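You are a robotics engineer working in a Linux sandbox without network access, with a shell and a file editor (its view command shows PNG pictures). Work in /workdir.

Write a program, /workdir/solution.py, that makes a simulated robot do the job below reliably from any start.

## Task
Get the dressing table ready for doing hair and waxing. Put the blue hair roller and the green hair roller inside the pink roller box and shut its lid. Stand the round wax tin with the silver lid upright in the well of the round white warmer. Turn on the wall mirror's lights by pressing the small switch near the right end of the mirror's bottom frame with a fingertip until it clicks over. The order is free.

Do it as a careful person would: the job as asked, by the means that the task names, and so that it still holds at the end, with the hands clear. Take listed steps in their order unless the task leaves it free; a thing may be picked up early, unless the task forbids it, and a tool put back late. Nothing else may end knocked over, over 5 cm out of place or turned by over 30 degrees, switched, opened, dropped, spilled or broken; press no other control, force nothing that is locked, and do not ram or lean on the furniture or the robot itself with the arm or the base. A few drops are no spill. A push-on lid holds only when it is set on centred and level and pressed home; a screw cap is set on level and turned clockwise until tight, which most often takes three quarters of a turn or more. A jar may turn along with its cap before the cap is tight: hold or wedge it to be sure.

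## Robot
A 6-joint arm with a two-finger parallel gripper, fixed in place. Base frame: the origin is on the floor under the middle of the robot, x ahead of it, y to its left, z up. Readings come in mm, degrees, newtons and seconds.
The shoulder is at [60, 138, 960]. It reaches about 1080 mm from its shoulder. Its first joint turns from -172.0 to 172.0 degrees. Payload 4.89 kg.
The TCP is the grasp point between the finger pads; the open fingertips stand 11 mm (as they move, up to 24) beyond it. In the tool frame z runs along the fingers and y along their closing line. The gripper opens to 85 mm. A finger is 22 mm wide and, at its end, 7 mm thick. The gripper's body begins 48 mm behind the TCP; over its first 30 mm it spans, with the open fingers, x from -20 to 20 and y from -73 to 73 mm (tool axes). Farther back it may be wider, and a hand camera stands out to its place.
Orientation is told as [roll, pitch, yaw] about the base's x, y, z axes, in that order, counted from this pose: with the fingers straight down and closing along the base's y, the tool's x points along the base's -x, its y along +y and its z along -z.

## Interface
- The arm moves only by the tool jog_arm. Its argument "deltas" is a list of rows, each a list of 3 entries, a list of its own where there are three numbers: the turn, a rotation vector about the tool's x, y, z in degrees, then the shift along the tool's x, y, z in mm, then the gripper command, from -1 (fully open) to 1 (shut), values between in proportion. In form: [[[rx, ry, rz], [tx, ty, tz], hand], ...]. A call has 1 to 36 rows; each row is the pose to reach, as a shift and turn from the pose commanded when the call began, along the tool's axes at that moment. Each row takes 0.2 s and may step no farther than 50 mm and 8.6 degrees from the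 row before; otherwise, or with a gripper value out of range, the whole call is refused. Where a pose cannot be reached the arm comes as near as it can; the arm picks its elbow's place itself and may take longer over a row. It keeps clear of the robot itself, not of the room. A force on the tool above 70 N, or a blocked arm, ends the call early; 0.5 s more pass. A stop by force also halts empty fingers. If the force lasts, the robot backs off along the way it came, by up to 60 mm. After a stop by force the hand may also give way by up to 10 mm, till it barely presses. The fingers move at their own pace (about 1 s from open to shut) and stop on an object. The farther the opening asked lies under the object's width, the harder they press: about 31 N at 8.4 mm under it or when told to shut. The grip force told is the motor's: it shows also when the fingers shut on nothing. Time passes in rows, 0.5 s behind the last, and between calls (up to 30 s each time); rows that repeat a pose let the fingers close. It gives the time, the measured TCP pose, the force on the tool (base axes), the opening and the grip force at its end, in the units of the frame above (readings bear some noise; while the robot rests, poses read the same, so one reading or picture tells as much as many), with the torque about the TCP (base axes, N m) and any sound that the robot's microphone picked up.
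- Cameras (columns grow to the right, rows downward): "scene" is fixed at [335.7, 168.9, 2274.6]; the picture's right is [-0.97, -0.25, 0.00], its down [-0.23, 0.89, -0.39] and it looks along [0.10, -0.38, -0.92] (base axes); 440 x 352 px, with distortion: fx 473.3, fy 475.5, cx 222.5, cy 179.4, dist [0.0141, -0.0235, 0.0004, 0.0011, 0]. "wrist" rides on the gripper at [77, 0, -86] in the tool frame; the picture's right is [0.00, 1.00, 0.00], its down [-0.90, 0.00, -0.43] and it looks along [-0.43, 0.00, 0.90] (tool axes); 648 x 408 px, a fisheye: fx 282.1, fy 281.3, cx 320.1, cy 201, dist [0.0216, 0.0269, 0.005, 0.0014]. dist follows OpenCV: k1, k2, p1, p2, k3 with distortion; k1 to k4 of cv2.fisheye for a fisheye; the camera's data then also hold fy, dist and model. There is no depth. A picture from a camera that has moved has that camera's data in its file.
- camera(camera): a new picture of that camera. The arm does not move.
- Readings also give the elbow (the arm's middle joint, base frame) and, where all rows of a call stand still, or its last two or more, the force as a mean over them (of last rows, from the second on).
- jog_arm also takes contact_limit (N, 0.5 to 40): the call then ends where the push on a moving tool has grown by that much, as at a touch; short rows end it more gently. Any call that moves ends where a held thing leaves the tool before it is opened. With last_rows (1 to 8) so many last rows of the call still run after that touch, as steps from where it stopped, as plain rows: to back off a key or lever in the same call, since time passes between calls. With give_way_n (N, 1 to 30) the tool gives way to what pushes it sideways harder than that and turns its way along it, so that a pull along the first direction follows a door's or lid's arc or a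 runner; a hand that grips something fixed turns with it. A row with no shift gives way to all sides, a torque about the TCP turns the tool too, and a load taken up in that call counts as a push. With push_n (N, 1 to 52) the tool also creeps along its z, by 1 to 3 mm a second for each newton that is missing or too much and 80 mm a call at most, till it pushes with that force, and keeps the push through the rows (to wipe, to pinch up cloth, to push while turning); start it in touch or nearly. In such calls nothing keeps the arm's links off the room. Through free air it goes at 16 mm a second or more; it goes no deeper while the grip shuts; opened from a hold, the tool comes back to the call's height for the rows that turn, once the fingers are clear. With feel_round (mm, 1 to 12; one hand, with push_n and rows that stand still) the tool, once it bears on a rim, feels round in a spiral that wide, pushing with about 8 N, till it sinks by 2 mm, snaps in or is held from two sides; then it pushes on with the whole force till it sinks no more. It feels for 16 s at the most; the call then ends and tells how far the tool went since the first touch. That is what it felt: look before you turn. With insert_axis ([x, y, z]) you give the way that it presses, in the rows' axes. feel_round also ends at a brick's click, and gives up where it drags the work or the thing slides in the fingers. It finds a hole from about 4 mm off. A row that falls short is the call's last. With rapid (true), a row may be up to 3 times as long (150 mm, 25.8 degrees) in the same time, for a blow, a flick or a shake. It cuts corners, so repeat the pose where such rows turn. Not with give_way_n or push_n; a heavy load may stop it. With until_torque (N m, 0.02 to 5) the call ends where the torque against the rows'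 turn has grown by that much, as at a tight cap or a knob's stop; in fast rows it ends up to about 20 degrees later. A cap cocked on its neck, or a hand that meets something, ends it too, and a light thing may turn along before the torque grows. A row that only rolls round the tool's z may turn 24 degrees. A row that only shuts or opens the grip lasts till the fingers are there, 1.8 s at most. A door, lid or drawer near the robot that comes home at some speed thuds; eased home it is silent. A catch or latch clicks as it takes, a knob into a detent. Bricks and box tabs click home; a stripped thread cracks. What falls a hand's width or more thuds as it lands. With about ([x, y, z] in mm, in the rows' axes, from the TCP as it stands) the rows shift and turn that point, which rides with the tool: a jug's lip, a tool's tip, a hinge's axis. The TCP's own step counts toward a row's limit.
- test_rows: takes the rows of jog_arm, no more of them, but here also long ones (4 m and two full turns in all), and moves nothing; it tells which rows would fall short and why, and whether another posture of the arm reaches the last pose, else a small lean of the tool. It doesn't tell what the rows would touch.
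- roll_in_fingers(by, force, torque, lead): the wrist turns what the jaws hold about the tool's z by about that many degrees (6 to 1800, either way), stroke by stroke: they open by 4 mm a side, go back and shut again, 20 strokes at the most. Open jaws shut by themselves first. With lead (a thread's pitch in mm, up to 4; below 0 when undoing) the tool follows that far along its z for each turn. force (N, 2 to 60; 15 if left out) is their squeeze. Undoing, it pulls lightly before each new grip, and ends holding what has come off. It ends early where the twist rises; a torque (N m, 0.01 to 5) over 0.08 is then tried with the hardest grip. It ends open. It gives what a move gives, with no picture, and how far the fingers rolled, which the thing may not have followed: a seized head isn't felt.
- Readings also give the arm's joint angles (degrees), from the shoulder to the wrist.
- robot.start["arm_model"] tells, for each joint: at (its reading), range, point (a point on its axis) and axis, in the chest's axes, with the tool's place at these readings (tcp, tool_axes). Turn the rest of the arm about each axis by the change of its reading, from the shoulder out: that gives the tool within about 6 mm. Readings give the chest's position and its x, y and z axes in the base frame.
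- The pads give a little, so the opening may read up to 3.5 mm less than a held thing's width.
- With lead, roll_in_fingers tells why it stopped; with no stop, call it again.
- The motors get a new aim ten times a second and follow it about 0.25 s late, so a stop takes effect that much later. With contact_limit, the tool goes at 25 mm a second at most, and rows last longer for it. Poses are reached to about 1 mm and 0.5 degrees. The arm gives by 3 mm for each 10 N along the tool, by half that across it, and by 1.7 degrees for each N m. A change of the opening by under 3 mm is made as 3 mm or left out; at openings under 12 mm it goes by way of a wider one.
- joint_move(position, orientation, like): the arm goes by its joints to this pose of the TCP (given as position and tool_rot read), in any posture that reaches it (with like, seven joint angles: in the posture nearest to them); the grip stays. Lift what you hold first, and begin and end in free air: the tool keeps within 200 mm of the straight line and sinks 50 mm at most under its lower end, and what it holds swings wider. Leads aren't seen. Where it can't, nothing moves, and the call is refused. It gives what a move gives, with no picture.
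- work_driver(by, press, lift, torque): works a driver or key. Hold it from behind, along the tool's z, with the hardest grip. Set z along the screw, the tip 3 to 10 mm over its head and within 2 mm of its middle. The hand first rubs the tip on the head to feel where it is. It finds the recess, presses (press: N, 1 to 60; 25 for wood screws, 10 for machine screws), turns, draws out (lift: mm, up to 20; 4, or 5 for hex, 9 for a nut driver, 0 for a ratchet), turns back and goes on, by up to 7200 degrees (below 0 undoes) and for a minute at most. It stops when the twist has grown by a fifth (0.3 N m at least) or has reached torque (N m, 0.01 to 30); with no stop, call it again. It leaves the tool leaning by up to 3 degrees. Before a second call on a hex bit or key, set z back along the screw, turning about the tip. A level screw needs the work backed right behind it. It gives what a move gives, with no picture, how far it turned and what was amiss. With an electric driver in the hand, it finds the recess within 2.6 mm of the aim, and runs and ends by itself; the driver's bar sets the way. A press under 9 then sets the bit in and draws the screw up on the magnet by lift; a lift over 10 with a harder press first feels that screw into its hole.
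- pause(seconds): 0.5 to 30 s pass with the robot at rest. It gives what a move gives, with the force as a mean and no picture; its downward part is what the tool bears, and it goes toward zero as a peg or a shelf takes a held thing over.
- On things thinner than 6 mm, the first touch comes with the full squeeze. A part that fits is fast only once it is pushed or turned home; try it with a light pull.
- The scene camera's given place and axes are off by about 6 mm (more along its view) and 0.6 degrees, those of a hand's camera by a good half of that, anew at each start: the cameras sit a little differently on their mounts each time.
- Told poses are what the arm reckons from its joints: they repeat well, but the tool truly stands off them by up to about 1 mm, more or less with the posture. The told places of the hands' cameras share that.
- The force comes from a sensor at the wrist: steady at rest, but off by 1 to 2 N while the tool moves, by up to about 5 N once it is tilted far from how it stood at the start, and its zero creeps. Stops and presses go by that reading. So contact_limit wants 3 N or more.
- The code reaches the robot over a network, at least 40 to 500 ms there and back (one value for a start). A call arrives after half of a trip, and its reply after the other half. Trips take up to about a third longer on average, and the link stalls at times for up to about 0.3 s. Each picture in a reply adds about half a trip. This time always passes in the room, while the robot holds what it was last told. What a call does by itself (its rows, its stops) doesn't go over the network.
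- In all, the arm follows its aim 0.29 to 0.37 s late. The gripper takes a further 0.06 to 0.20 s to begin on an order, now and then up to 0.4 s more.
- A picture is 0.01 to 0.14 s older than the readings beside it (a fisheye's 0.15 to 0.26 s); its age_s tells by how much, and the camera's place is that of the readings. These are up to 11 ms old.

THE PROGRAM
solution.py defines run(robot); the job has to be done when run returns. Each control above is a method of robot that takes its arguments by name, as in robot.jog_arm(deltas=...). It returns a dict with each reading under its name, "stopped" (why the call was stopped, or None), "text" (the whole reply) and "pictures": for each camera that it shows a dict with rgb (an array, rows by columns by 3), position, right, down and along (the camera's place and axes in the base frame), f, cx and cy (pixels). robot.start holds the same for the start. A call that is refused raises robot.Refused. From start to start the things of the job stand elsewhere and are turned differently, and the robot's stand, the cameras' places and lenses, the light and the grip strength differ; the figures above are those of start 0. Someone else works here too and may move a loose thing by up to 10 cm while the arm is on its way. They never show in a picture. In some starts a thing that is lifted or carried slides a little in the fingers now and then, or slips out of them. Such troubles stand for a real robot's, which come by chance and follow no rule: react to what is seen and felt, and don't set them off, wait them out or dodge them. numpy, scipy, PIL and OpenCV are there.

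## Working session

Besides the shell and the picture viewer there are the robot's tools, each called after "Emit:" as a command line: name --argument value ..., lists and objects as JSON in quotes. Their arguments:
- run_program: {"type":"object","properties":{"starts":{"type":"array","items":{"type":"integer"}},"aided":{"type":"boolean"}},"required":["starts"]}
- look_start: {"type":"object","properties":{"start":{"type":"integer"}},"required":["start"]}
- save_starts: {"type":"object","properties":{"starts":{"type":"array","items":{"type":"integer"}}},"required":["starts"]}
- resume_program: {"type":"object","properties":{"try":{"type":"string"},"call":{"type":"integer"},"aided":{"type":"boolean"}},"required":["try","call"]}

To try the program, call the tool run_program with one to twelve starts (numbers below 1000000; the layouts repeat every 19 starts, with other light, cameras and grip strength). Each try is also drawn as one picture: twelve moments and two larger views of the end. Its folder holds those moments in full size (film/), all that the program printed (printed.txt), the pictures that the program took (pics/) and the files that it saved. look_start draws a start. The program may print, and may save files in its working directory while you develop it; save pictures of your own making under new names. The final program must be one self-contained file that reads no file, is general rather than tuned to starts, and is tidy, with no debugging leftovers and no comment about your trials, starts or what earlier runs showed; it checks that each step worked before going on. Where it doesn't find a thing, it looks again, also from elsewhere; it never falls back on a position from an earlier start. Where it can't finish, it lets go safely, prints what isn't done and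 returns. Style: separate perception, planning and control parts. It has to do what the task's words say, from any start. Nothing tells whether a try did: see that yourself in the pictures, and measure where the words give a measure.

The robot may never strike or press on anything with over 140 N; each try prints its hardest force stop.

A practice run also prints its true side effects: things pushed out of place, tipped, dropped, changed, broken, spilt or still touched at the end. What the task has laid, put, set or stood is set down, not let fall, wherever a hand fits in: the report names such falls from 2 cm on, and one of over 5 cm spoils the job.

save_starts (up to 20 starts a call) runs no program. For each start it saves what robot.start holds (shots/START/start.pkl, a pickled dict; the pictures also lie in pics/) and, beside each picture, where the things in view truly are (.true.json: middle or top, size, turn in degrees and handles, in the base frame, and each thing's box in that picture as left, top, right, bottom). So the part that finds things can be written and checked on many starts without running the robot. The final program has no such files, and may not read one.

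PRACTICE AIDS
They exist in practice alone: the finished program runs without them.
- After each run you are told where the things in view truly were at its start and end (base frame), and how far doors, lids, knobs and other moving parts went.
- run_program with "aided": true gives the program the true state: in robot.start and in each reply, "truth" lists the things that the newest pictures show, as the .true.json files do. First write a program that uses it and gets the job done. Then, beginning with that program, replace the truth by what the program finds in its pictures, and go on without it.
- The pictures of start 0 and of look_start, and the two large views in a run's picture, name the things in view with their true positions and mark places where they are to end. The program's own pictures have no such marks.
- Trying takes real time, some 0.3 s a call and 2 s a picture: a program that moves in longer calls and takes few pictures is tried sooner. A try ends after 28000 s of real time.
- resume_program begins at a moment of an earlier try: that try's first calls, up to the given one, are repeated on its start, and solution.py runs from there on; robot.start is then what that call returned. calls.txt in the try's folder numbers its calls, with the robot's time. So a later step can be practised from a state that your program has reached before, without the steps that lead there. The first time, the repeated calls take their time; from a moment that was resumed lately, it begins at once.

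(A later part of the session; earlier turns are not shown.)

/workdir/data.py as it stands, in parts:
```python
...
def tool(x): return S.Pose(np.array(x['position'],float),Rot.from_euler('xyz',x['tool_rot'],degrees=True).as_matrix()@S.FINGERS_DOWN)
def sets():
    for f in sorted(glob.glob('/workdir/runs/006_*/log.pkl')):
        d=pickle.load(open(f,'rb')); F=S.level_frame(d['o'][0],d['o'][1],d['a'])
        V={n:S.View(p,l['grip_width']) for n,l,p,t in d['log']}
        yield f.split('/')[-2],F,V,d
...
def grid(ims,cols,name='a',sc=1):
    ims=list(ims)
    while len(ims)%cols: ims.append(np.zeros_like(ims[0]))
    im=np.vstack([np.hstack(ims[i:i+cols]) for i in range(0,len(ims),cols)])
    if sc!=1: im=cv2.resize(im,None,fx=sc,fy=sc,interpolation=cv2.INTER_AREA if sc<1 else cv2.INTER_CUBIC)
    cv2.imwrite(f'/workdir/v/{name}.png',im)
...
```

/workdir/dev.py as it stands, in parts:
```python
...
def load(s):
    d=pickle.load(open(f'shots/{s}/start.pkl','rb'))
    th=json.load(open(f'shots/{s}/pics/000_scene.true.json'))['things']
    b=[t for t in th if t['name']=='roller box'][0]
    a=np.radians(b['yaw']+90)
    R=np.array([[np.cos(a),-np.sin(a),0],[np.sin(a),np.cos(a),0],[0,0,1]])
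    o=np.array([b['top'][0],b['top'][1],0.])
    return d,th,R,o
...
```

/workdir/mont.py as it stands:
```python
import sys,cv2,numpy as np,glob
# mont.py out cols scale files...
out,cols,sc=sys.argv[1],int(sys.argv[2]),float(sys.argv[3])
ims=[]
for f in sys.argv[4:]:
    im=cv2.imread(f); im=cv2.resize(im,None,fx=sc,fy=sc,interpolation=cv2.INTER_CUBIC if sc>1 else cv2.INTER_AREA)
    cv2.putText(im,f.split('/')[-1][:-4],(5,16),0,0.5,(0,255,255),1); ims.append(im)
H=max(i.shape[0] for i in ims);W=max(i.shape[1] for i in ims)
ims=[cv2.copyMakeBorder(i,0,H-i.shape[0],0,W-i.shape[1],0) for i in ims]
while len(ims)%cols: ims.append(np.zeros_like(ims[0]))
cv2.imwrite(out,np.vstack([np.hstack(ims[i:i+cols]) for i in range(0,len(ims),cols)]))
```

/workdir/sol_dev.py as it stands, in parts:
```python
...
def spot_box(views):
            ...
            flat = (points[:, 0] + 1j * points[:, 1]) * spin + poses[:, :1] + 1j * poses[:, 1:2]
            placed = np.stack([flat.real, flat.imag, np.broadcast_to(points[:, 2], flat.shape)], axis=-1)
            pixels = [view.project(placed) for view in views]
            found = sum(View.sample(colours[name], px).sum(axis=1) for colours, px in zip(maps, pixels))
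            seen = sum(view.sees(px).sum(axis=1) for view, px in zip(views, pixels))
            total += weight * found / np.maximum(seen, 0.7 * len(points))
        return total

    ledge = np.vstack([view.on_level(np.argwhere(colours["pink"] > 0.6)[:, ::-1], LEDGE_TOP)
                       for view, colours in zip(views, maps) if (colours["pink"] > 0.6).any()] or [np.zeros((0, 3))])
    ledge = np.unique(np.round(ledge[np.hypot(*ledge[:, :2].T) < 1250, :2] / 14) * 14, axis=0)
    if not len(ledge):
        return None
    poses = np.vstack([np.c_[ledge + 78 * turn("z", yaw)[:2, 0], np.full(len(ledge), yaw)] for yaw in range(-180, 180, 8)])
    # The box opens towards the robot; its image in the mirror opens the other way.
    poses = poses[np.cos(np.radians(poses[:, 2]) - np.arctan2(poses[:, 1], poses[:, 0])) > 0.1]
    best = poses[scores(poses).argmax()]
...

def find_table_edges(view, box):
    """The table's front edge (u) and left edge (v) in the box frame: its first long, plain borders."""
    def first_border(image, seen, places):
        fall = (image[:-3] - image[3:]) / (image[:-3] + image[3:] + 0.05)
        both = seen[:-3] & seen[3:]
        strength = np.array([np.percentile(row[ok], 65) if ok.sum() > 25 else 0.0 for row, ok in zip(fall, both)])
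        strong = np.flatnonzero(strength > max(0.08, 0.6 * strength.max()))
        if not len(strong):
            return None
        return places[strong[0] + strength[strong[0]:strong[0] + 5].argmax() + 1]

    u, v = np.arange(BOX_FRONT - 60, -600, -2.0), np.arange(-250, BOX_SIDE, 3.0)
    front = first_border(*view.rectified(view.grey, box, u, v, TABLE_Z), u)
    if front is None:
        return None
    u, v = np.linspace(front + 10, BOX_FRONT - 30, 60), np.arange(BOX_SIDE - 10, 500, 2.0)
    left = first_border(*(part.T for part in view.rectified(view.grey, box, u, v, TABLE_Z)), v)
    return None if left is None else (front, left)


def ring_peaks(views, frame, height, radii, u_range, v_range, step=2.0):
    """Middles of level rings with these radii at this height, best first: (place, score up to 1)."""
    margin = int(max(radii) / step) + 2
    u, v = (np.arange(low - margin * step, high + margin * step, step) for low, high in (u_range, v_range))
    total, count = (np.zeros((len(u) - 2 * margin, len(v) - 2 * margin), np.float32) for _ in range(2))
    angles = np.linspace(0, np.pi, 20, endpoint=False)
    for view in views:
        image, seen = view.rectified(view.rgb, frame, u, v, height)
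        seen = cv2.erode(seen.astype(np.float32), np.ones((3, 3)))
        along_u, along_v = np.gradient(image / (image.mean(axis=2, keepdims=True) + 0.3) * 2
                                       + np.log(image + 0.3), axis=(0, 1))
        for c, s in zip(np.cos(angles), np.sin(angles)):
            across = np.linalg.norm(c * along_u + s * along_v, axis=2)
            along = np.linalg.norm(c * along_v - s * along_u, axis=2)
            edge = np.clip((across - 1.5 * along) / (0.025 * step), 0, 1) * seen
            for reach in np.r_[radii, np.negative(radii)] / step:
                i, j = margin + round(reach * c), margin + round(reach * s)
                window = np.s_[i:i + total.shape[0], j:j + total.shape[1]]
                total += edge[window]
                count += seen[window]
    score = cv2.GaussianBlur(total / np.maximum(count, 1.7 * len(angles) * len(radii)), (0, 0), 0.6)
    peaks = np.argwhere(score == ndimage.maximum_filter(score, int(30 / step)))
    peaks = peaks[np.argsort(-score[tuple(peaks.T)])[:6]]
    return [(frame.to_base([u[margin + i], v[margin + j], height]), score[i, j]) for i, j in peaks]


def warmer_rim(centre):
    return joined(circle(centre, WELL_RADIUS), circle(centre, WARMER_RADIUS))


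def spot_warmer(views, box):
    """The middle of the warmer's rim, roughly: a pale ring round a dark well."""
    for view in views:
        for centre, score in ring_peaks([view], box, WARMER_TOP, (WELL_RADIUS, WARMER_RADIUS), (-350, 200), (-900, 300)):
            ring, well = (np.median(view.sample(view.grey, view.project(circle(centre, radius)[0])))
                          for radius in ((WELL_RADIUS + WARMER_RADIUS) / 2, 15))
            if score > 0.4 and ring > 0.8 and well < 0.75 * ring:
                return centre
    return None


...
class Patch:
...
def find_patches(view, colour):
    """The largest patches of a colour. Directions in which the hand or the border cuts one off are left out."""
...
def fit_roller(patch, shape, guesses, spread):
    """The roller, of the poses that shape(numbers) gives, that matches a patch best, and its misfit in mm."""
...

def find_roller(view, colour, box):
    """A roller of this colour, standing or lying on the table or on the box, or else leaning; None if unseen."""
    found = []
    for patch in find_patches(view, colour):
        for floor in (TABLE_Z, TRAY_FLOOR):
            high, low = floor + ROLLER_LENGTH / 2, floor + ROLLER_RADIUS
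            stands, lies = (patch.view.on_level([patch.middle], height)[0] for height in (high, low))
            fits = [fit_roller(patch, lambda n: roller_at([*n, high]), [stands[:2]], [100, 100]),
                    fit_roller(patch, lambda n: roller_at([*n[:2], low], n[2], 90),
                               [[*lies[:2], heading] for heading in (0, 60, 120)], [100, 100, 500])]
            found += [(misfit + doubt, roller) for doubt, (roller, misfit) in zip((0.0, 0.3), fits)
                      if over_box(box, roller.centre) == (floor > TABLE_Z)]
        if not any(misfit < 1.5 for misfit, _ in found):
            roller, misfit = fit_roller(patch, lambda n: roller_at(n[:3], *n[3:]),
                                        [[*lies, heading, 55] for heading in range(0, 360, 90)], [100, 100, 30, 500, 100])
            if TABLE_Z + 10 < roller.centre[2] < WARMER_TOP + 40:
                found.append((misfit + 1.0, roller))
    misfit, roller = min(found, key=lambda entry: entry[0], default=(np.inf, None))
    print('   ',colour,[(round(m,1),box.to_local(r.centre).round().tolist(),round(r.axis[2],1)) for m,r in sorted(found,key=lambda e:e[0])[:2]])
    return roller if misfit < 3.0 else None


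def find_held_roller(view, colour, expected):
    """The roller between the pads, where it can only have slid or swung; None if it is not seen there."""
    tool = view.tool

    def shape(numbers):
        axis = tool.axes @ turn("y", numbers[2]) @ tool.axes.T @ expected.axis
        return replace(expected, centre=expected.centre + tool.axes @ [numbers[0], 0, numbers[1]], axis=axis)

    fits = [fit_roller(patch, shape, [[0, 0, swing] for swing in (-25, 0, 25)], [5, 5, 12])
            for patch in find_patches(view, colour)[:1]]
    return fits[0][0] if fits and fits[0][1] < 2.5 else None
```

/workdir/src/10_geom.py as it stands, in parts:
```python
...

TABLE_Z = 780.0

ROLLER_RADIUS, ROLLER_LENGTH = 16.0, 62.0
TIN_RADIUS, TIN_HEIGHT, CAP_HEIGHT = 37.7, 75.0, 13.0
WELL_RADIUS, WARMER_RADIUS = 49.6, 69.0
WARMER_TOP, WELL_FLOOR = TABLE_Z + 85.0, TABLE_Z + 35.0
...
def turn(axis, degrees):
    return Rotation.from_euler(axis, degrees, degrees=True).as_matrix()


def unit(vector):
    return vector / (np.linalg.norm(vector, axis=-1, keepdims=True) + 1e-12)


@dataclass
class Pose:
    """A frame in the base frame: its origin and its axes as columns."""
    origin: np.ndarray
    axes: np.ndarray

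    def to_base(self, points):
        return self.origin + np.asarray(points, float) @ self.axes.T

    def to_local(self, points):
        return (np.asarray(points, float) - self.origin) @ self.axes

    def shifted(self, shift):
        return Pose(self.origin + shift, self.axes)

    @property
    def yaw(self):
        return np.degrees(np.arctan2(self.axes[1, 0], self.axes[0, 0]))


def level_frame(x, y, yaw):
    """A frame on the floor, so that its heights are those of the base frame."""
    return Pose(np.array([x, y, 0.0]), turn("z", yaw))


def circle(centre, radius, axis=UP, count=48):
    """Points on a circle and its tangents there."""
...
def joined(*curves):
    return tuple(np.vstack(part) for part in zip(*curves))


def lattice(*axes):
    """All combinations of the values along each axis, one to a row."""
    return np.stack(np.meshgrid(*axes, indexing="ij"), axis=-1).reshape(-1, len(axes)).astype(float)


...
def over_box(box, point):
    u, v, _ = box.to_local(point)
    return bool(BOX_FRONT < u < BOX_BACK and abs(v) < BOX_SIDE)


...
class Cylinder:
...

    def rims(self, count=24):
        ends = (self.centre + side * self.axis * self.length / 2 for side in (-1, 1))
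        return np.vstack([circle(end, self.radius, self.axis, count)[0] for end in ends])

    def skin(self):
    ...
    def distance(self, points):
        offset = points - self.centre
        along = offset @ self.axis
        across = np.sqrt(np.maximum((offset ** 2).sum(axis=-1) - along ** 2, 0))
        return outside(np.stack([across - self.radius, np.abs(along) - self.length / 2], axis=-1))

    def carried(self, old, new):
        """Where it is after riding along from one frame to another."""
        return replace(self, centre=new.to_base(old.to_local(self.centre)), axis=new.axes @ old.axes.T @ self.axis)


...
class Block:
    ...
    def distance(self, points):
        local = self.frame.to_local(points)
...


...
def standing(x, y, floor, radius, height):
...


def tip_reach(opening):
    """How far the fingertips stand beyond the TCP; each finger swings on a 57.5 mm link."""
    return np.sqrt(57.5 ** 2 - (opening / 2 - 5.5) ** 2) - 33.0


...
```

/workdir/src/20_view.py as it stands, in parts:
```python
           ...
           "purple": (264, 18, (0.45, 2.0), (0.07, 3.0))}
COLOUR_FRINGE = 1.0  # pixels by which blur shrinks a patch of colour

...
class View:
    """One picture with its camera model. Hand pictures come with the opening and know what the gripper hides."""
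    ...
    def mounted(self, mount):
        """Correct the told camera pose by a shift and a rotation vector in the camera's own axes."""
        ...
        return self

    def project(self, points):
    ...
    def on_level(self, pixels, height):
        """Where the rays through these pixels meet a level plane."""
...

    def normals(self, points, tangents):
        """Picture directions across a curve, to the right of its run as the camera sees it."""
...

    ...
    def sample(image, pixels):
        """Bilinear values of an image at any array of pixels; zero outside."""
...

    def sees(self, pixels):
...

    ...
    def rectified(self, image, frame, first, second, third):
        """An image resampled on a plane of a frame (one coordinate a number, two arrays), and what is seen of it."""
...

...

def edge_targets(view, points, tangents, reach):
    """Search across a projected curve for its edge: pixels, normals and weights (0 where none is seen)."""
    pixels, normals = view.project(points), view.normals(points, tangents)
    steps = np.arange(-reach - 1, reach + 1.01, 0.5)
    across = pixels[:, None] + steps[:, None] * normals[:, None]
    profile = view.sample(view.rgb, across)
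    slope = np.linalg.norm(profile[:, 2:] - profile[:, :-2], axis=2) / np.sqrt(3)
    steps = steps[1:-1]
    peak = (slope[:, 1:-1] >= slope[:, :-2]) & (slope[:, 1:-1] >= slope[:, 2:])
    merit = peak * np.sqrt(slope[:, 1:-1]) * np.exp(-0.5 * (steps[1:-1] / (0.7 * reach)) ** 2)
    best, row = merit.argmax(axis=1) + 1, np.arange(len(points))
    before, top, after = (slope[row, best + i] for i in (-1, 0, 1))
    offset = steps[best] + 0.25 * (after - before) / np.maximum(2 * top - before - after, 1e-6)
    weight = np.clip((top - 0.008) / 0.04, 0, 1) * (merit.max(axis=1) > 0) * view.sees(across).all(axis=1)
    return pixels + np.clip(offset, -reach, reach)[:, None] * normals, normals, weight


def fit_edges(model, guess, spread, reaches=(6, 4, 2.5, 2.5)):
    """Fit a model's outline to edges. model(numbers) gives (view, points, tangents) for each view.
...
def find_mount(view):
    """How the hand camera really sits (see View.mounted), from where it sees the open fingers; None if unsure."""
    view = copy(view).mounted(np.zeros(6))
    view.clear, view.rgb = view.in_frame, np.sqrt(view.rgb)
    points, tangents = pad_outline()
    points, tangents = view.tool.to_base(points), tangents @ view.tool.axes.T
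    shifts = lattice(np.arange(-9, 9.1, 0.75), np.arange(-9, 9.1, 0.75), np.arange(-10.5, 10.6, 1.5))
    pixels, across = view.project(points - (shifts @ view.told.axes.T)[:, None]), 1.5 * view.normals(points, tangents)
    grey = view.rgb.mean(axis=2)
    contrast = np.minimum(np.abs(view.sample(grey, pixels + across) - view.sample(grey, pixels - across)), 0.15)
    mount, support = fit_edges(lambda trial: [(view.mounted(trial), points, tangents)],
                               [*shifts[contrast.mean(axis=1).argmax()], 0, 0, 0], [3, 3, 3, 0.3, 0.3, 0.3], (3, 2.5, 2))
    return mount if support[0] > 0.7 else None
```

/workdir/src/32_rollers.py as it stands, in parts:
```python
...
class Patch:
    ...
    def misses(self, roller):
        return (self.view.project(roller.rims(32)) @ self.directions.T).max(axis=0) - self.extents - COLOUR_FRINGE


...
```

View /workdir/v/a.png

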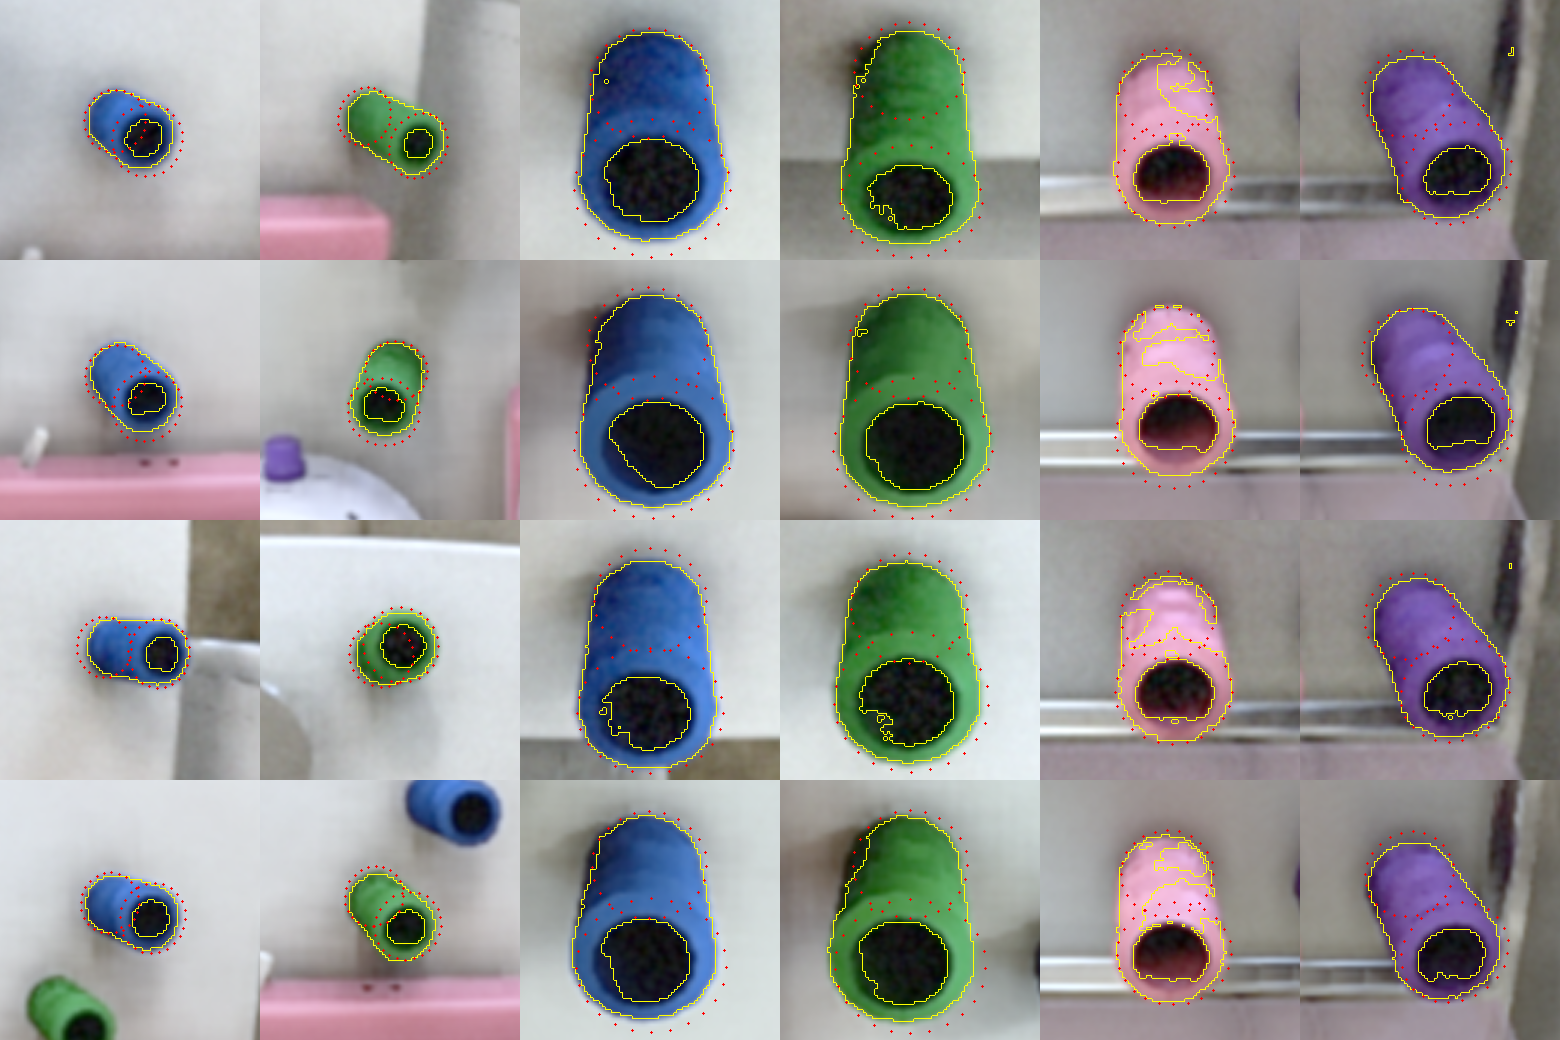

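```bash
cd /workdir && cat > t8.py <<'E'
from data import *
from scipy.optimize import least_squares
np.set_printoptions(precision=2,suppress=True,linewidth=170)
MM=pickle.load(open('mounts.pkl','rb'))
P=[]
for n,F,V,d in sets():
    th=d['log'][0][3]; R=[t for t in th if t['name']=='hair roller']
    for k,t,c in [('overA',R[0],'blue'),('overA',R[1],'green'),('overB',R[0],'blue'),('overB',R[1],'green'),('tin0',R[0],'blue'),('roll0',R[0],'blue'),('roll1',R[1],'green'),('box',R[3],'purple')]:
        v=V[k].mounted(MM[n]); p=v.project(t['centre'])
        ps=[q for q in S.find_patches(v,c) if np.linalg.norm(q.middle-p)<15 and len(q.extents)==32]
        if ps: P.append((ps[0],np.array(t['centre']),F,k))
def res(x):
    r1,l1,r2,l2,fr=x[:5]; out=[]
    for i,(p,c,F,k) in enumerate(P):
        cc=c+[*x[5+2*i:7+2*i],0]
        pts=np.vstack([S.circle(cc+s*l*S.UP,r,count=32)[0] for s in(-1,1) for r,l in((r1,l1),(r2,l2))])
        out.append((p.view.project(pts)@p.directions.T).max(0)-p.extents-fr)
    return np.r_[np.concatenate(out),(x[1]-31)*3]
r=least_squares(res,np.r_[14,31,16,25,1,np.zeros(2*len(P))],loss='soft_l1')
print(r.x[:5],np.abs(r.fun).mean())
for i,(p,c,F,k) in enumerate(P): print(k,(F.axes.T@[*r.x[5+2*i:7+2*i],0])[:2],end='; ')
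E
python t8.py
```

```text
[12.84 31.   16.37 27.36  1.35] 0.32464683291305524
overA [-2.   -1.26]; overA [-0.07  1.58]; overB [-2.36 -0.86]; overB [-1.38  1.46]; tin0 [-0.78 -0.05]; roll0 [-0.25 -1.13]; roll1 [0.21 0.3 ]; box [0.36 0.2 ]; overA [-2.88  0.05]; overA [-2.09 -0.3 ]; overB [-3.67  0.75]; overB [-2.44 -0.12]; tin0 [-1.86  0.39]; roll0 [-0.8   0.13]; roll1 [-0.48  0.04]; box [-2.2   1.01]; overA [-0.48  2.84]; overA [0.09 1.08]; overB [-1.05  2.5 ]; overB [-0.82  0.89]; tin0 [0.05 3.64]; roll0 [0.62 1.53]; roll1 [0.87 0.43]; box [0.7 1.4]; overA [ 0.17 -0.39]; overA [ 1.96 -0.39]; overB [-2.12  0.25]; overB [-0.8   0.24]; tin0 [0.47 0.01]; roll0 [ 1.36 -0.49]; roll1 [1.74 0.07]; box [ 1.61 -0.49]; 
```

```bash
cd /workdir && python - <<'E'
s=open('/workdir/src/10_geom.py').read()
s=s.replace('''    def rims(self, count=24):
        ends = (self.centre + side * self.axis * self.length / 2 for side in (-1, 1))
        return np.vstack([circle(end, self.radius, self.axis, count)[0] for end in ends])
''','''    def rims(self, inset=0.0, narrowing=0.0):
        ends = (self.centre + side * self.axis * (self.length / 2 - inset) for side in (-1, 1))
        return np.vstack([circle(end, self.radius - narrowing, self.axis, 32)[0] for end in ends])
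''')
s=s.replace("ROLLER_RADIUS, ROLLER_LENGTH = 16.0, 62.0","ROLLER_RADIUS, ROLLER_LENGTH, ROLLER_CHAMFER = 16.0, 62.0, 3.4")
open('/workdir/src/10_geom.py','w').write(s)
s=open('/workdir/src/20_view.py').read()
s=s.replace("COLOUR_FRINGE = 1.0","COLOUR_FRINGE = 1.1")
open('/workdir/src/20_view.py','w').write(s)
s=open('/workdir/src/32_rollers.py').read()
s=s.replace('''        return (self.view.project(roller.rims(32)) @ self.directions.T).max(axis=0) - self.extents - COLOUR_FRINGE
''','''        outline = np.vstack([roller.rims(inset=ROLLER_CHAMFER), roller.rims(narrowing=ROLLER_CHAMFER)])
        return (self.view.project(outline) @ self.directions.T).max(axis=0) - self.extents - COLOUR_FRINGE
''')
open('/workdir/src/32_rollers.py','w').write(s)
E
ls runs/008_start1/pics runs/005_start1/pics runs/004_start1/pics | tr '\n' ' '; cat runs/008_start1/pics/*wrist.json | head -c 500; python mont.py v/a.png 3 0.8 $(ls runs/008_start1/pics/*wrist.png | tail -6) $(ls runs/005_start1/pics/*wrist.png | tail -6)
```

```text
runs/004_start1/pics: 000_scene.json 000_scene.png 000_wrist.json 000_wrist.png 005_wrist.json 005_wrist.png 007_wrist.json 007_wrist.png 010_wrist.json 010_wrist.png 013_wrist.json 013_wrist.png 016_wrist.json 016_wrist.png 020_wrist.json 020_wrist.png 024_wrist.json 024_wrist.png 026_wrist.json 026_wrist.png 029_wrist.json 029_wrist.png 031_wrist.json 031_wrist.png 035_wrist.json 035_wrist.png 037_wrist.json 037_wrist.png 040_wrist.json 040_wrist.png 043_wrist.json 043_wrist.png 046_wrist.json 046_wrist.png 049_wrist.json 049_wrist.png 052_wrist.json 052_wrist.png 055_wrist.json 055_wrist.png 058_wrist.json 058_wrist.png 061_wrist.json 061_wrist.png 064_wrist.json 064_wrist.png 067_wrist.json 067_wrist.png 070_scene.json 070_scene.png 077_wrist.json 077_wrist.png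 079_wrist.json 079_wrist.png 081_wrist.json 081_wrist.png 083_wrist.json 083_wrist.png 086_wrist.json 086_wrist.png 088_wrist.json 088_wrist.png 090_wrist.json 090_wrist.png 092_wrist.json 092_wrist.png 095_wrist.json 095_wrist.png 097_wrist.json 097_wrist.png 098_scene.json 098_scene.png  runs/005_start1/pics: 000_scene.json 000_scene.png 000_wrist.json 000_wrist.png 027_wrist.json 027_wrist.png 029_wrist.json 029_wrist.png 035_wrist.json 035_wrist.png 043_wrist.json 043_wrist.png 045_wrist.json 045_wrist.png 050_wrist.json 050_wrist.png  runs/008_start1/pics: 000_scene.json 000_scene.png 000_wrist.json 000_wrist.png 014_wrist.json 014_wrist.png 023_wrist.json 023_wrist.png 032_wrist.json 032_wrist.png 040_wrist.json 040_wrist.png 049_wrist.json 049_wrist.png 054_wrist.json 054_wrist.png 060_wrist.json 060_wrist.png 063_wrist.json 063_wrist.png 065_wrist.json 065_wrist.png 068_wrist.json 068_wrist.png 071_wrist.json 071_wrist.png {"position": [98.5, 345.1, 1400.3], "right": [0.0007, 1.0, -0.0016], "down": [0.9029, 0.0001, 0.4299], "along": [0.4299, -0.0017, -0.9029], "f": 282.1, "cx": 320.1, "cy": 201.0, "fy": 281.3, "dist": [0.0216, 0.0269, 0.005, 0.0014], "model": "fisheye", "age_s": 0.204}{"position": [302.6, 359.5, 925.5], "right": [0.0087, 1.0, 0.0009], "down": [0.9018, -0.0081, 0.432], "along": [0.432, -0.0029, -0.9019], "f": 282.1, "cx": 320.1, "cy": 201.0, "fy": 281.3, "dist": [0.0216, 0.0269, 0.005, 0.0014], "mo
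```

View /workdir/v/a.png

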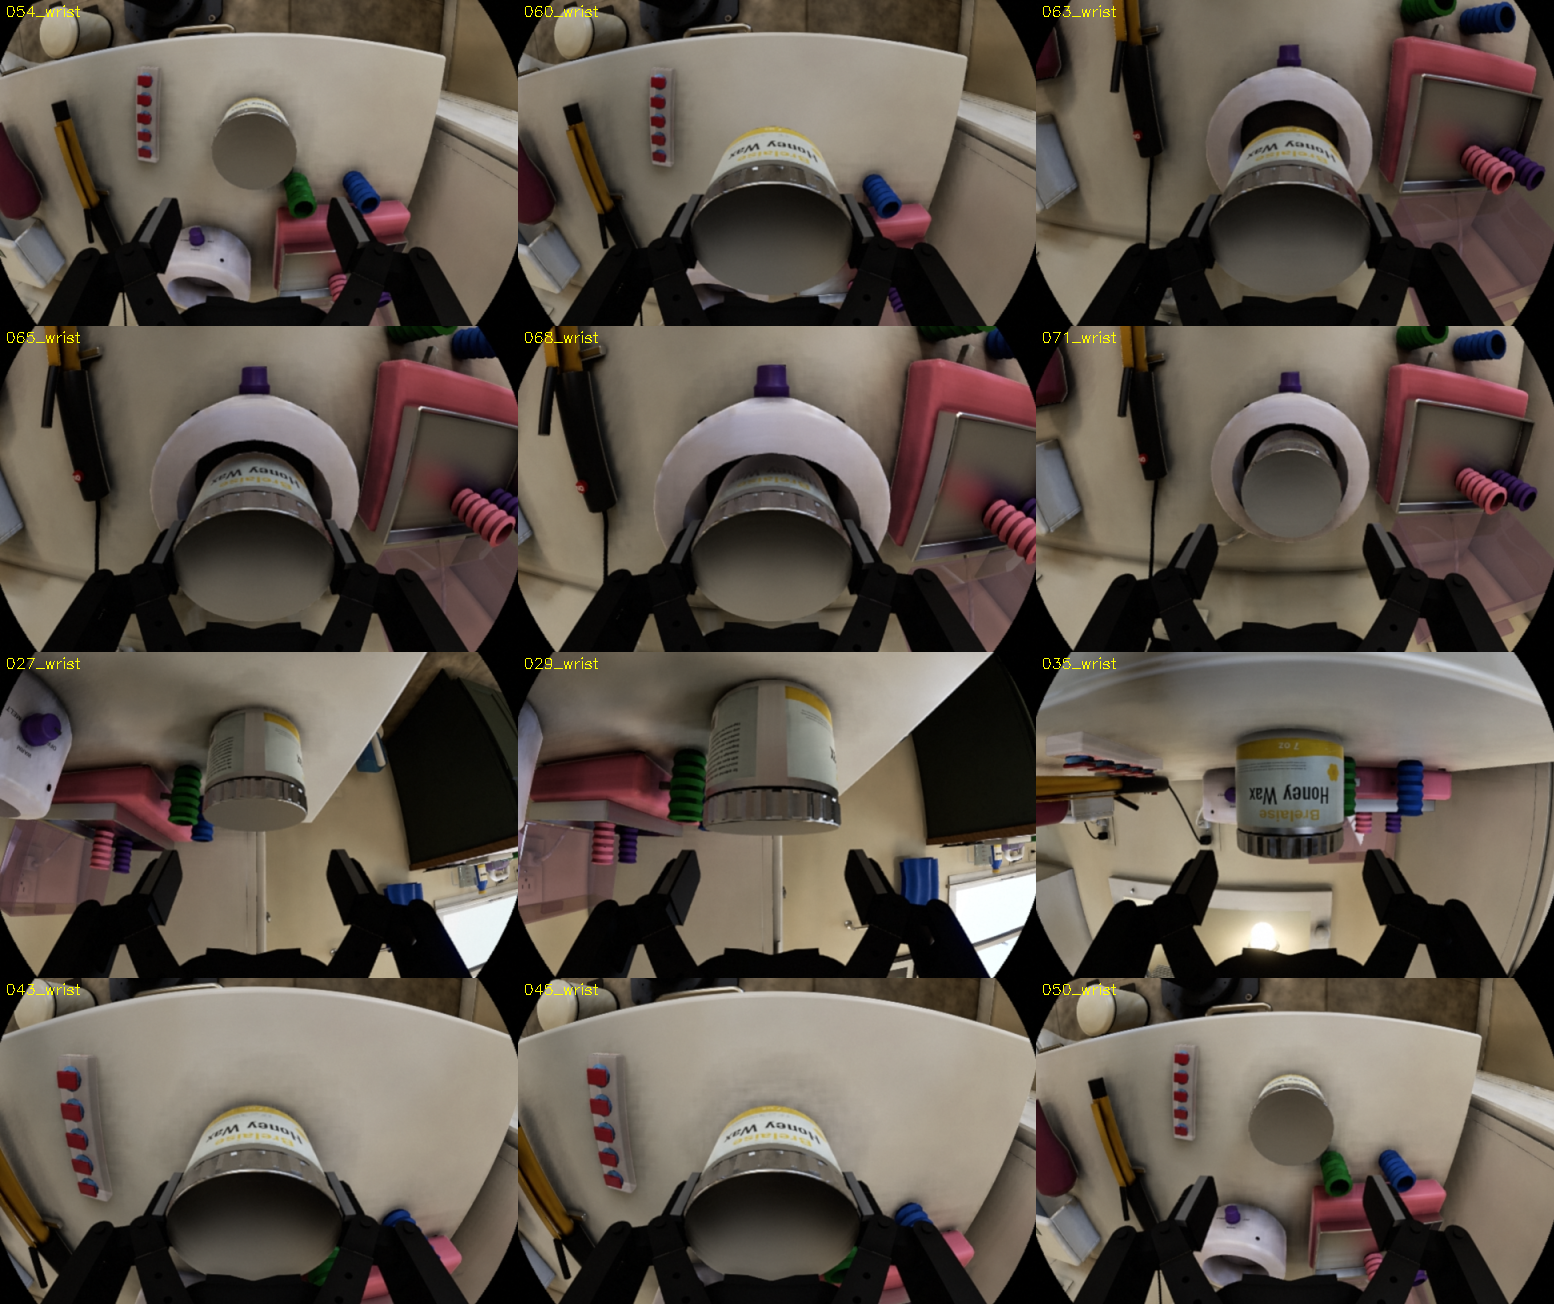

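```bash
cd /workdir && python - <<'E'
s=open('/workdir/src/20_view.py').read()
s=s.replace('''def edge_targets(''','''def edge_contrast(view, points, tangents):
    """The mean contrast across a projected outline; the leading axes of the points may hold many outlines."""
    pixels, across = view.project(points), 1.5 * view.normals(points, tangents)
    step = np.linalg.norm(view.sample(view.rgb, pixels + across) - view.sample(view.rgb, pixels - across), axis=-1)
    return (np.minimum(step, 0.26) * view.sees(pixels)).mean(axis=-1)


def edge_targets(''')
a=s.index("    pixels, across = view.project(points - (shifts"); b=s.index("    return mount if support")
s=s[:a]+'''    contrast = edge_contrast(view, points - (shifts @ view.told.axes.T)[:, None], tangents)
    mount, support = fit_edges(lambda trial: [(view.mounted(trial), points, tangents)],
                               [*shifts[contrast.argmax()], 0, 0, 0], [3, 3, 3, 0.3, 0.3, 0.3], (3, 2.5, 2))
'''+s[b:]
open('/workdir/src/20_view.py','w').write(s)

s=open('/workdir/src/10_geom.py').read()
s=s.replace('''    def rims(self''','''    @property
    def top(self):
        return self.centre + self.axis * np.sign(self.axis[2]) * self.length / 2

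    def rims(self''')
s=s.replace('''    def carried(self, old, new):''','''    def slipped(self, tool, across, along, swing):
        """Where it is after sliding along the tool's x and z and swinging about the closing line."""
        return replace(self, centre=self.centre + tool.axes @ [across, 0, along],
                       axis=tool.axes @ turn("y", swing) @ tool.axes.T @ self.axis)

    def carried(self, old, new):''')
s=s.replace('''def tip_reach(''','''@dataclass
class Table:
    """The table top in a frame square with it: u towards the wall, v to the left."""
    frame: Pose
    front: float
    left: float

    def holds(self, point):
        u, v, _ = self.frame.to_local(point)
        return bool(self.front < u < self.front + TABLE_DEPTH and self.left - TABLE_WIDTH < v < self.left)


def tip_reach(''')
s=s.replace("TABLE_Z = 780.0","TABLE_Z, TABLE_DEPTH, TABLE_WIDTH = 780.0, 520.0, 1020.0")
open('/workdir/src/10_geom.py','w').write(s)

s=open('/workdir/src/32_rollers.py').read()
a=s.index("    tool = view.tool\n"); b=s.index("    return fits[0][0]")
s=s[:a]+'''    fits = [fit_roller(patch, lambda n: expected.slipped(view.tool, *n), [[0, 0, swing] for swing in (-25, 0, 25)], [5, 5, 12])
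            for patch in find_patches(view, colour)[:1]]
'''+s[b:]
s=s.replace("def find_roller(view, colour, box):","def find_roller(view, colour, table, box):")
s=s.replace('''    for patch in find_patches(view, colour):
        for floor''','''    for patch in find_patches(view, colour):
        if not table.holds(view.on_level([patch.middle], TABLE_Z + ROLLER_LENGTH / 2)[0]):
            continue
        for floor''')
s=s.replace("patch.view.on_level","view.on_level")
s='\n'.join(l for l in s.split('\n') if 'print(' not in l)
open('/workdir/src/32_rollers.py','w').write(s)

s=open('/workdir/src/30_find.py').read()
s=s.replace('''def find_table_edges(view, box):
    """The table's front edge (u) and left edge (v) in the box frame: its first long, plain borders."""''','''def find_table(view, box):
    """The table, from the first long, plain borders in front of the box and to its left."""''')
s=s.replace("return None if left is None else (front, left)","return None if left is None else Table(box, front, left)")
a=s.index("def spot_warmer")
s=s[:a]+'''def find_warmer(view, table):
    """The middle of the warmer's rim: a pale ring round a darker well; None if unseen."""
    spans = (table.front, table.front + TABLE_DEPTH), (table.left - TABLE_WIDTH, table.left)
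    for centre, score in ring_peaks(view, table.frame, WARMER_TOP, (WELL_RADIUS, WARMER_RADIUS), *spans):
        ring, well = (np.median(view.sample(view.grey, view.project(circle(centre, radius)[0])))
                      for radius in ((WELL_RADIUS + WARMER_RADIUS) / 2, 15))
        if score > 0.4 and ring > 0.7 and well < 0.8 * ring:
            return fit_warmer(view, centre)
    return None


def fit_warmer(view, rough, hidden=None):
    """The middle of the rim, exactly; None if it is not there. A cylinder in front of it may be given."""
    rim, tangents = warmer_rim(np.zeros(3))
    if hidden is not None:
        sight = np.linspace(view.camera.origin, rough + rim, 40)
        free = hidden.distance(sight).min(axis=0) > 3
        rim, tangents = rim[free], tangents[free]
    shifts = lattice(np.arange(-9, 9.1, 1.5), np.arange(-9, 9.1, 1.5), [0])
    start = rough + shifts[edge_contrast(view, rough + shifts[:, None] + rim, tangents).argmax()]
    place, support = fit_edges(lambda p: [(view, [*p, WARMER_TOP] + rim, tangents)], start[:2], [3, 3], (4, 2.5))
    return np.r_[place, WARMER_TOP] if support[0] > 0.55 else None


def find_tin(view, frame, floor, spans, allowed):
    """The tin standing on a floor of about this height, told by its round, plain lid; None if unseen."""
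    for rough, score in ring_peaks(view, frame, floor + TIN_HEIGHT, (TIN_RADIUS,), *spans, 1.5):
        if score < 0.45 or not allowed(rough):
            continue
        top, support = fit_edges(lambda p: [(view, *circle(p, TIN_RADIUS, count=60))], rough, [3, 3, 3], (4, 3, 2))
        face = view.sample(view.rgb, view.project(np.vstack([circle(top, radius)[0] for radius in (10, 20, 30)])))
        tint = np.ptp(face, axis=1) / (face.max(axis=1) + 0.1)
        print('     tin',frame.to_local(top).round(1),round(float(score),2),support.round(2),np.percentile(tint,90).round(2),face.mean().round(2))
        if support[0] > 0.5 and np.percentile(tint, 90) < 0.35:
            return standing(*top[:2], top[2] - TIN_HEIGHT, TIN_RADIUS, TIN_HEIGHT)
    return None


def find_held_tin(view, expected):
    """The tin between the pads, from its lid's edge and the near side of its foot; None if it is not there."""
    rim, tangents = circle(np.zeros(3), TIN_RADIUS, expected.axis, 60)
    near = unit(rim) @ unit(view.camera.origin - expected.centre - expected.axis * (
        (view.camera.origin - expected.centre) @ expected.axis)) > 0.8
    half = expected.axis * TIN_HEIGHT / 2
    points, tangents = joined((rim + half, tangents), (rim[near] - half, tangents[near]))

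    def outline(numbers):
        swing = view.tool.axes @ turn("y", numbers[2]) @ view.tool.axes.T
        return expected.slipped(view.tool, *numbers).centre + points @ swing.T, tangents @ swing.T

    trials = lattice(np.arange(-12, 12.1, 1.5), np.arange(-4.5, 25, 1.5), np.arange(-18, 18.1, 3))
    contrast = edge_contrast(view, *(np.array(part) for part in zip(*map(outline, trials))))
    numbers, support = fit_edges(lambda n: [(view, *outline(n))], trials[contrast.argmax()], [2, 2, 3], (5, 3))
    print('     held',numbers.round(1),support.round(2))
    return expected.slipped(view.tool, *numbers) if support[0] > 0.4 else None


'''
a=s.index("def ring_peaks"); b=s.index("def warmer_rim")
s=s[:a]+'''def ring_peaks(view, frame, height, radii, u_span, v_span, step=2.0):
    """Middles of level rings with these radii at this height, best first: (place, score up to 1)."""
    margin = int(max(radii) / step) + 2
    u, v = (np.arange(low - margin * step, high + margin * step, step) for low, high in (u_span, v_span))
    total, count = (np.zeros((len(u) - 2 * margin, len(v) - 2 * margin), np.float32) for _ in range(2))
    image, seen = view.rectified(view.rgb, frame, u, v, height)
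    seen = cv2.erode(seen.astype(np.float32), np.ones((3, 3)))
    along_u, along_v = np.gradient(image / (image.mean(axis=2, keepdims=True) + 0.3) * 2 + np.log(image + 0.3), axis=(0, 1))
    angles = np.linspace(0, np.pi, 20, endpoint=False)
    for c, s in zip(np.cos(angles), np.sin(angles)):
        across = np.linalg.norm(c * along_u + s * along_v, axis=2)
        along = np.linalg.norm(c * along_v - s * along_u, axis=2)
        edge = np.clip((across - 1.5 * along) / (0.025 * step), 0, 1) * seen
        for reach in np.r_[radii, np.negative(radii)] / step:
            i, j = margin + round(reach * c), margin + round(reach * s)
            window = np.s_[i:i + total.shape[0], j:j + total.shape[1]]
            total += edge[window]
            count += seen[window]
    score = cv2.GaussianBlur(total / np.maximum(count, 1.7 * len(angles) * len(radii)), (0, 0), 0.6)
    peaks = np.argwhere(score == ndimage.maximum_filter(score, int(30 / step)))
    peaks = peaks[np.argsort(-score[tuple(peaks.T)])[:12]]
    return [(frame.to_base([u[margin + i], v[margin + j], height]), score[i, j]) for i, j in peaks]


'''+s[b:]
open('/workdir/src/30_find.py','w').write(s)
E
cat >> data.py <<'E'
def load(path,opening=None,mount=None):
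    p=json.load(open(path[:-4]+'.json')); p['rgb']=cv2.imread(path)[:,:,::-1]; v=S.View(p,opening)
    return v if mount is None else v.mounted(mount)
def frame_of(s):
    th=json.load(open(f'/workdir/shots/{s%19}/pics/000_scene.true.json'))['things']
    b=[t for t in th if t['name']=='roller box'][0]
    return S.level_frame(b['top'][0],b['top'][1],b['yaw']+90)
E
cat src/*.py > sol_dev.py
cat > t8.py <<'E'
from data import *
import time
np.set_printoptions(precision=2,suppress=True,linewidth=170)
MM=pickle.load(open('mounts.pkl','rb'))
for n,F,V,d in sets():
    print(n,S.find_mount(V['overA'])-MM[n])
    T=S.find_table(V['overA'].mounted(MM[n]),F); print(T.front,T.left)
    for k in ('overA','overB','tin0','tin1'):
        v=V[k].mounted(MM[n]); w=S.find_warmer(v,T); print(' ',k,None if w is None else F.to_local(w))
        W=F.to_base([13,-210,865])
        S.find_tin(v,F,780,((T.front,T.front+520),(T.left-700,T.left)),lambda p:not S.over_box(F,p) and np.linalg.norm((p-W)[:2])>100)
F=frame_of(1); P='runs/008_start1/pics/%03d_wrist.png'
m=S.find_mount(load(P%0,85))
for i in (14,23,32,40,49,60,63,65,68):
    v=load(P%i,76,m); e=S.Cylinder(v.tool.to_base([0,0,19]),S.UP,37.7,75); t=time.time(); h=S.find_held_tin(v,e)
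    if i>=63: w=S.fit_warmer(v,F.to_base([16,-214,865]),h); print(i,F.to_local(v.tool.origin),None if w is None else F.to_local(w),time.time()-t)
v=load(P%71,85,m); S.find_tin(v,F,815,((0,30),(-225,-195)),lambda p:True)
E
python t8.py
```

```text
006_start0 [-0.07  0.14 -0.05  0.14  0.04  0.01]
-317.0 127.0
  overA [  12.41 -211.2   865.  ]
     tin [-207.6 -131.   855.6] 0.9 [0.9] 0.14 0.47
  overB [  13.01 -210.92  865.  ]
     tin [-207.8 -131.7  854.5] 0.91 [0.82] 0.15 0.7
  tin0 None
     tin [-206.2 -130.5  853.5] 0.85 [0.92] 0.14 0.44
  tin1 None
     tin [-206.1 -130.9  855.3] 0.79 [0.8] 0.09 0.5
006_start3 [ 0.03 -0.26  0.02 -0.15 -0.    0.05]
-319.0 127.0
  overA [   9.66 -209.59  865.  ]
     tin [-208.6 -130.3  853.3] 0.84 [0.9] 0.1 0.56
  overB [  10.49 -209.55  865.  ]
     tin [-209.8 -129.5  854.1] 0.84 [0.93] 0.11 1.07
  tin0 [   9.54 -209.56  865.  ]
     tin [-207.9 -129.9  853.5] 0.84 [0.98] 0.1 0.44
  tin1 None
     tin [-208.6 -129.9  854.5] 0.83 [0.92] 0.08 0.47
006_start5 [-0.1  -0.02 -0.01  0.03  0.02 -0.04]
-317.0 129.0
  overA [  12.76 -209.39  865.  ]
     tin [-205.6 -129.2  855.3] 0.77 [0.78] 0.12 0.5
  overB [  13.6  -209.54  865.  ]
     tin [-207.2 -130.6  852.4] 0.73 [0.98] 0.1 1.01
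  tin0 None
     tin [-206.1 -129.3  853.9] 0.9 [0.93] 0.12 0.43
  tin1 None
     tin [-205.8 -129.1  854.5] 0.75 [0.85] 0.07 0.48
006_start7 [-0.03  0.   -0.01  0.    0.04  0.  ]
-315.0 127.0
  overA [  13.57 -211.96  865.  ]
     tin [-205.2 -131.4  854.7] 0.87 [0.97] 0.12 0.54
  overB [  12.85 -211.85  865.  ]
     tin [-207.6 -130.7  854.5] 0.8 [0.92] 0.09 0.98
  tin0 None
     tin [-205.1 -130.9  853.9] 0.91 [0.98] 0.13 0.46
  tin1 None
     tin [-204.9 -130.7  854.6] 0.79 [0.95] 0.11 0.49
     held [ -4.7  -1.7 -14.9] [0.73]
     held [ 2.3  2.2 -5.7] [0.8]
     held [-0.7  6.6 -0.1] [0.96]
     held [-4.9 12.4 -2.6] [0.75]
     held [-5.  15.4 -2.9] [0.77]
     held [ 1.4 -0.5 -5.9] [0.68]
     held [ 2.2 -0.9 -7. ] [0.67]
63 [  13.52 -210.32  939.81] [  12.59 -211.51  865.  ] 0.3889296054840088
     held [ 4.1 -1.8 -9.2] [0.63]
65 [  13.25 -211.72  895.33] [  12.39 -211.4   865.  ] 0.3474540710449219
     held [  9.   -4.6 -16.4] [0.67]
68 [  12.62 -210.82  873.61] None 0.4646761417388916
     tin [  15.2 -210.2  889. ] 0.81 [0.9] 0.09 0.67
```

```bash
cd /workdir && cat > t8.py <<'E'
from data import *
F=frame_of(1); P='runs/008_start1/pics/%03d_wrist.png'
m=S.find_mount(load(P%0,85)); ims=[]
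for i,dz in ((14,-4),(32,6),(60,0),(65,0)):
    v=load(P%i,76,m); e=S.Cylinder(v.tool.to_base([0,0,19+dz]),S.UP,37.7,75)
    im=np.clip(np.sqrt(v.rgb[:,:,::-1])*200,0,255).astype(np.uint8); im[~v.clear]=(im[~v.clear]*0.7+[60,0,0]).astype(np.uint8)
    im=cv2.resize(im[130:408,190:450],None,fx=3,fy=3,interpolation=cv2.INTER_CUBIC)
    for z,c in ((37.5,(0,0,255)),(24.5,(0,255,0)),(-37.5,(255,0,255))):
        for q in v.project(S.circle(e.centre+z*S.UP,37.7,count=40)[0]): cv2.circle(im,tuple(int(x) for x in ((q-[190,130])*3+1).round()),2,c,-1)
    ims.append(im)
grid(ims,2,sc=0.85)
E
python t8.py
```

```text
(no output)
```

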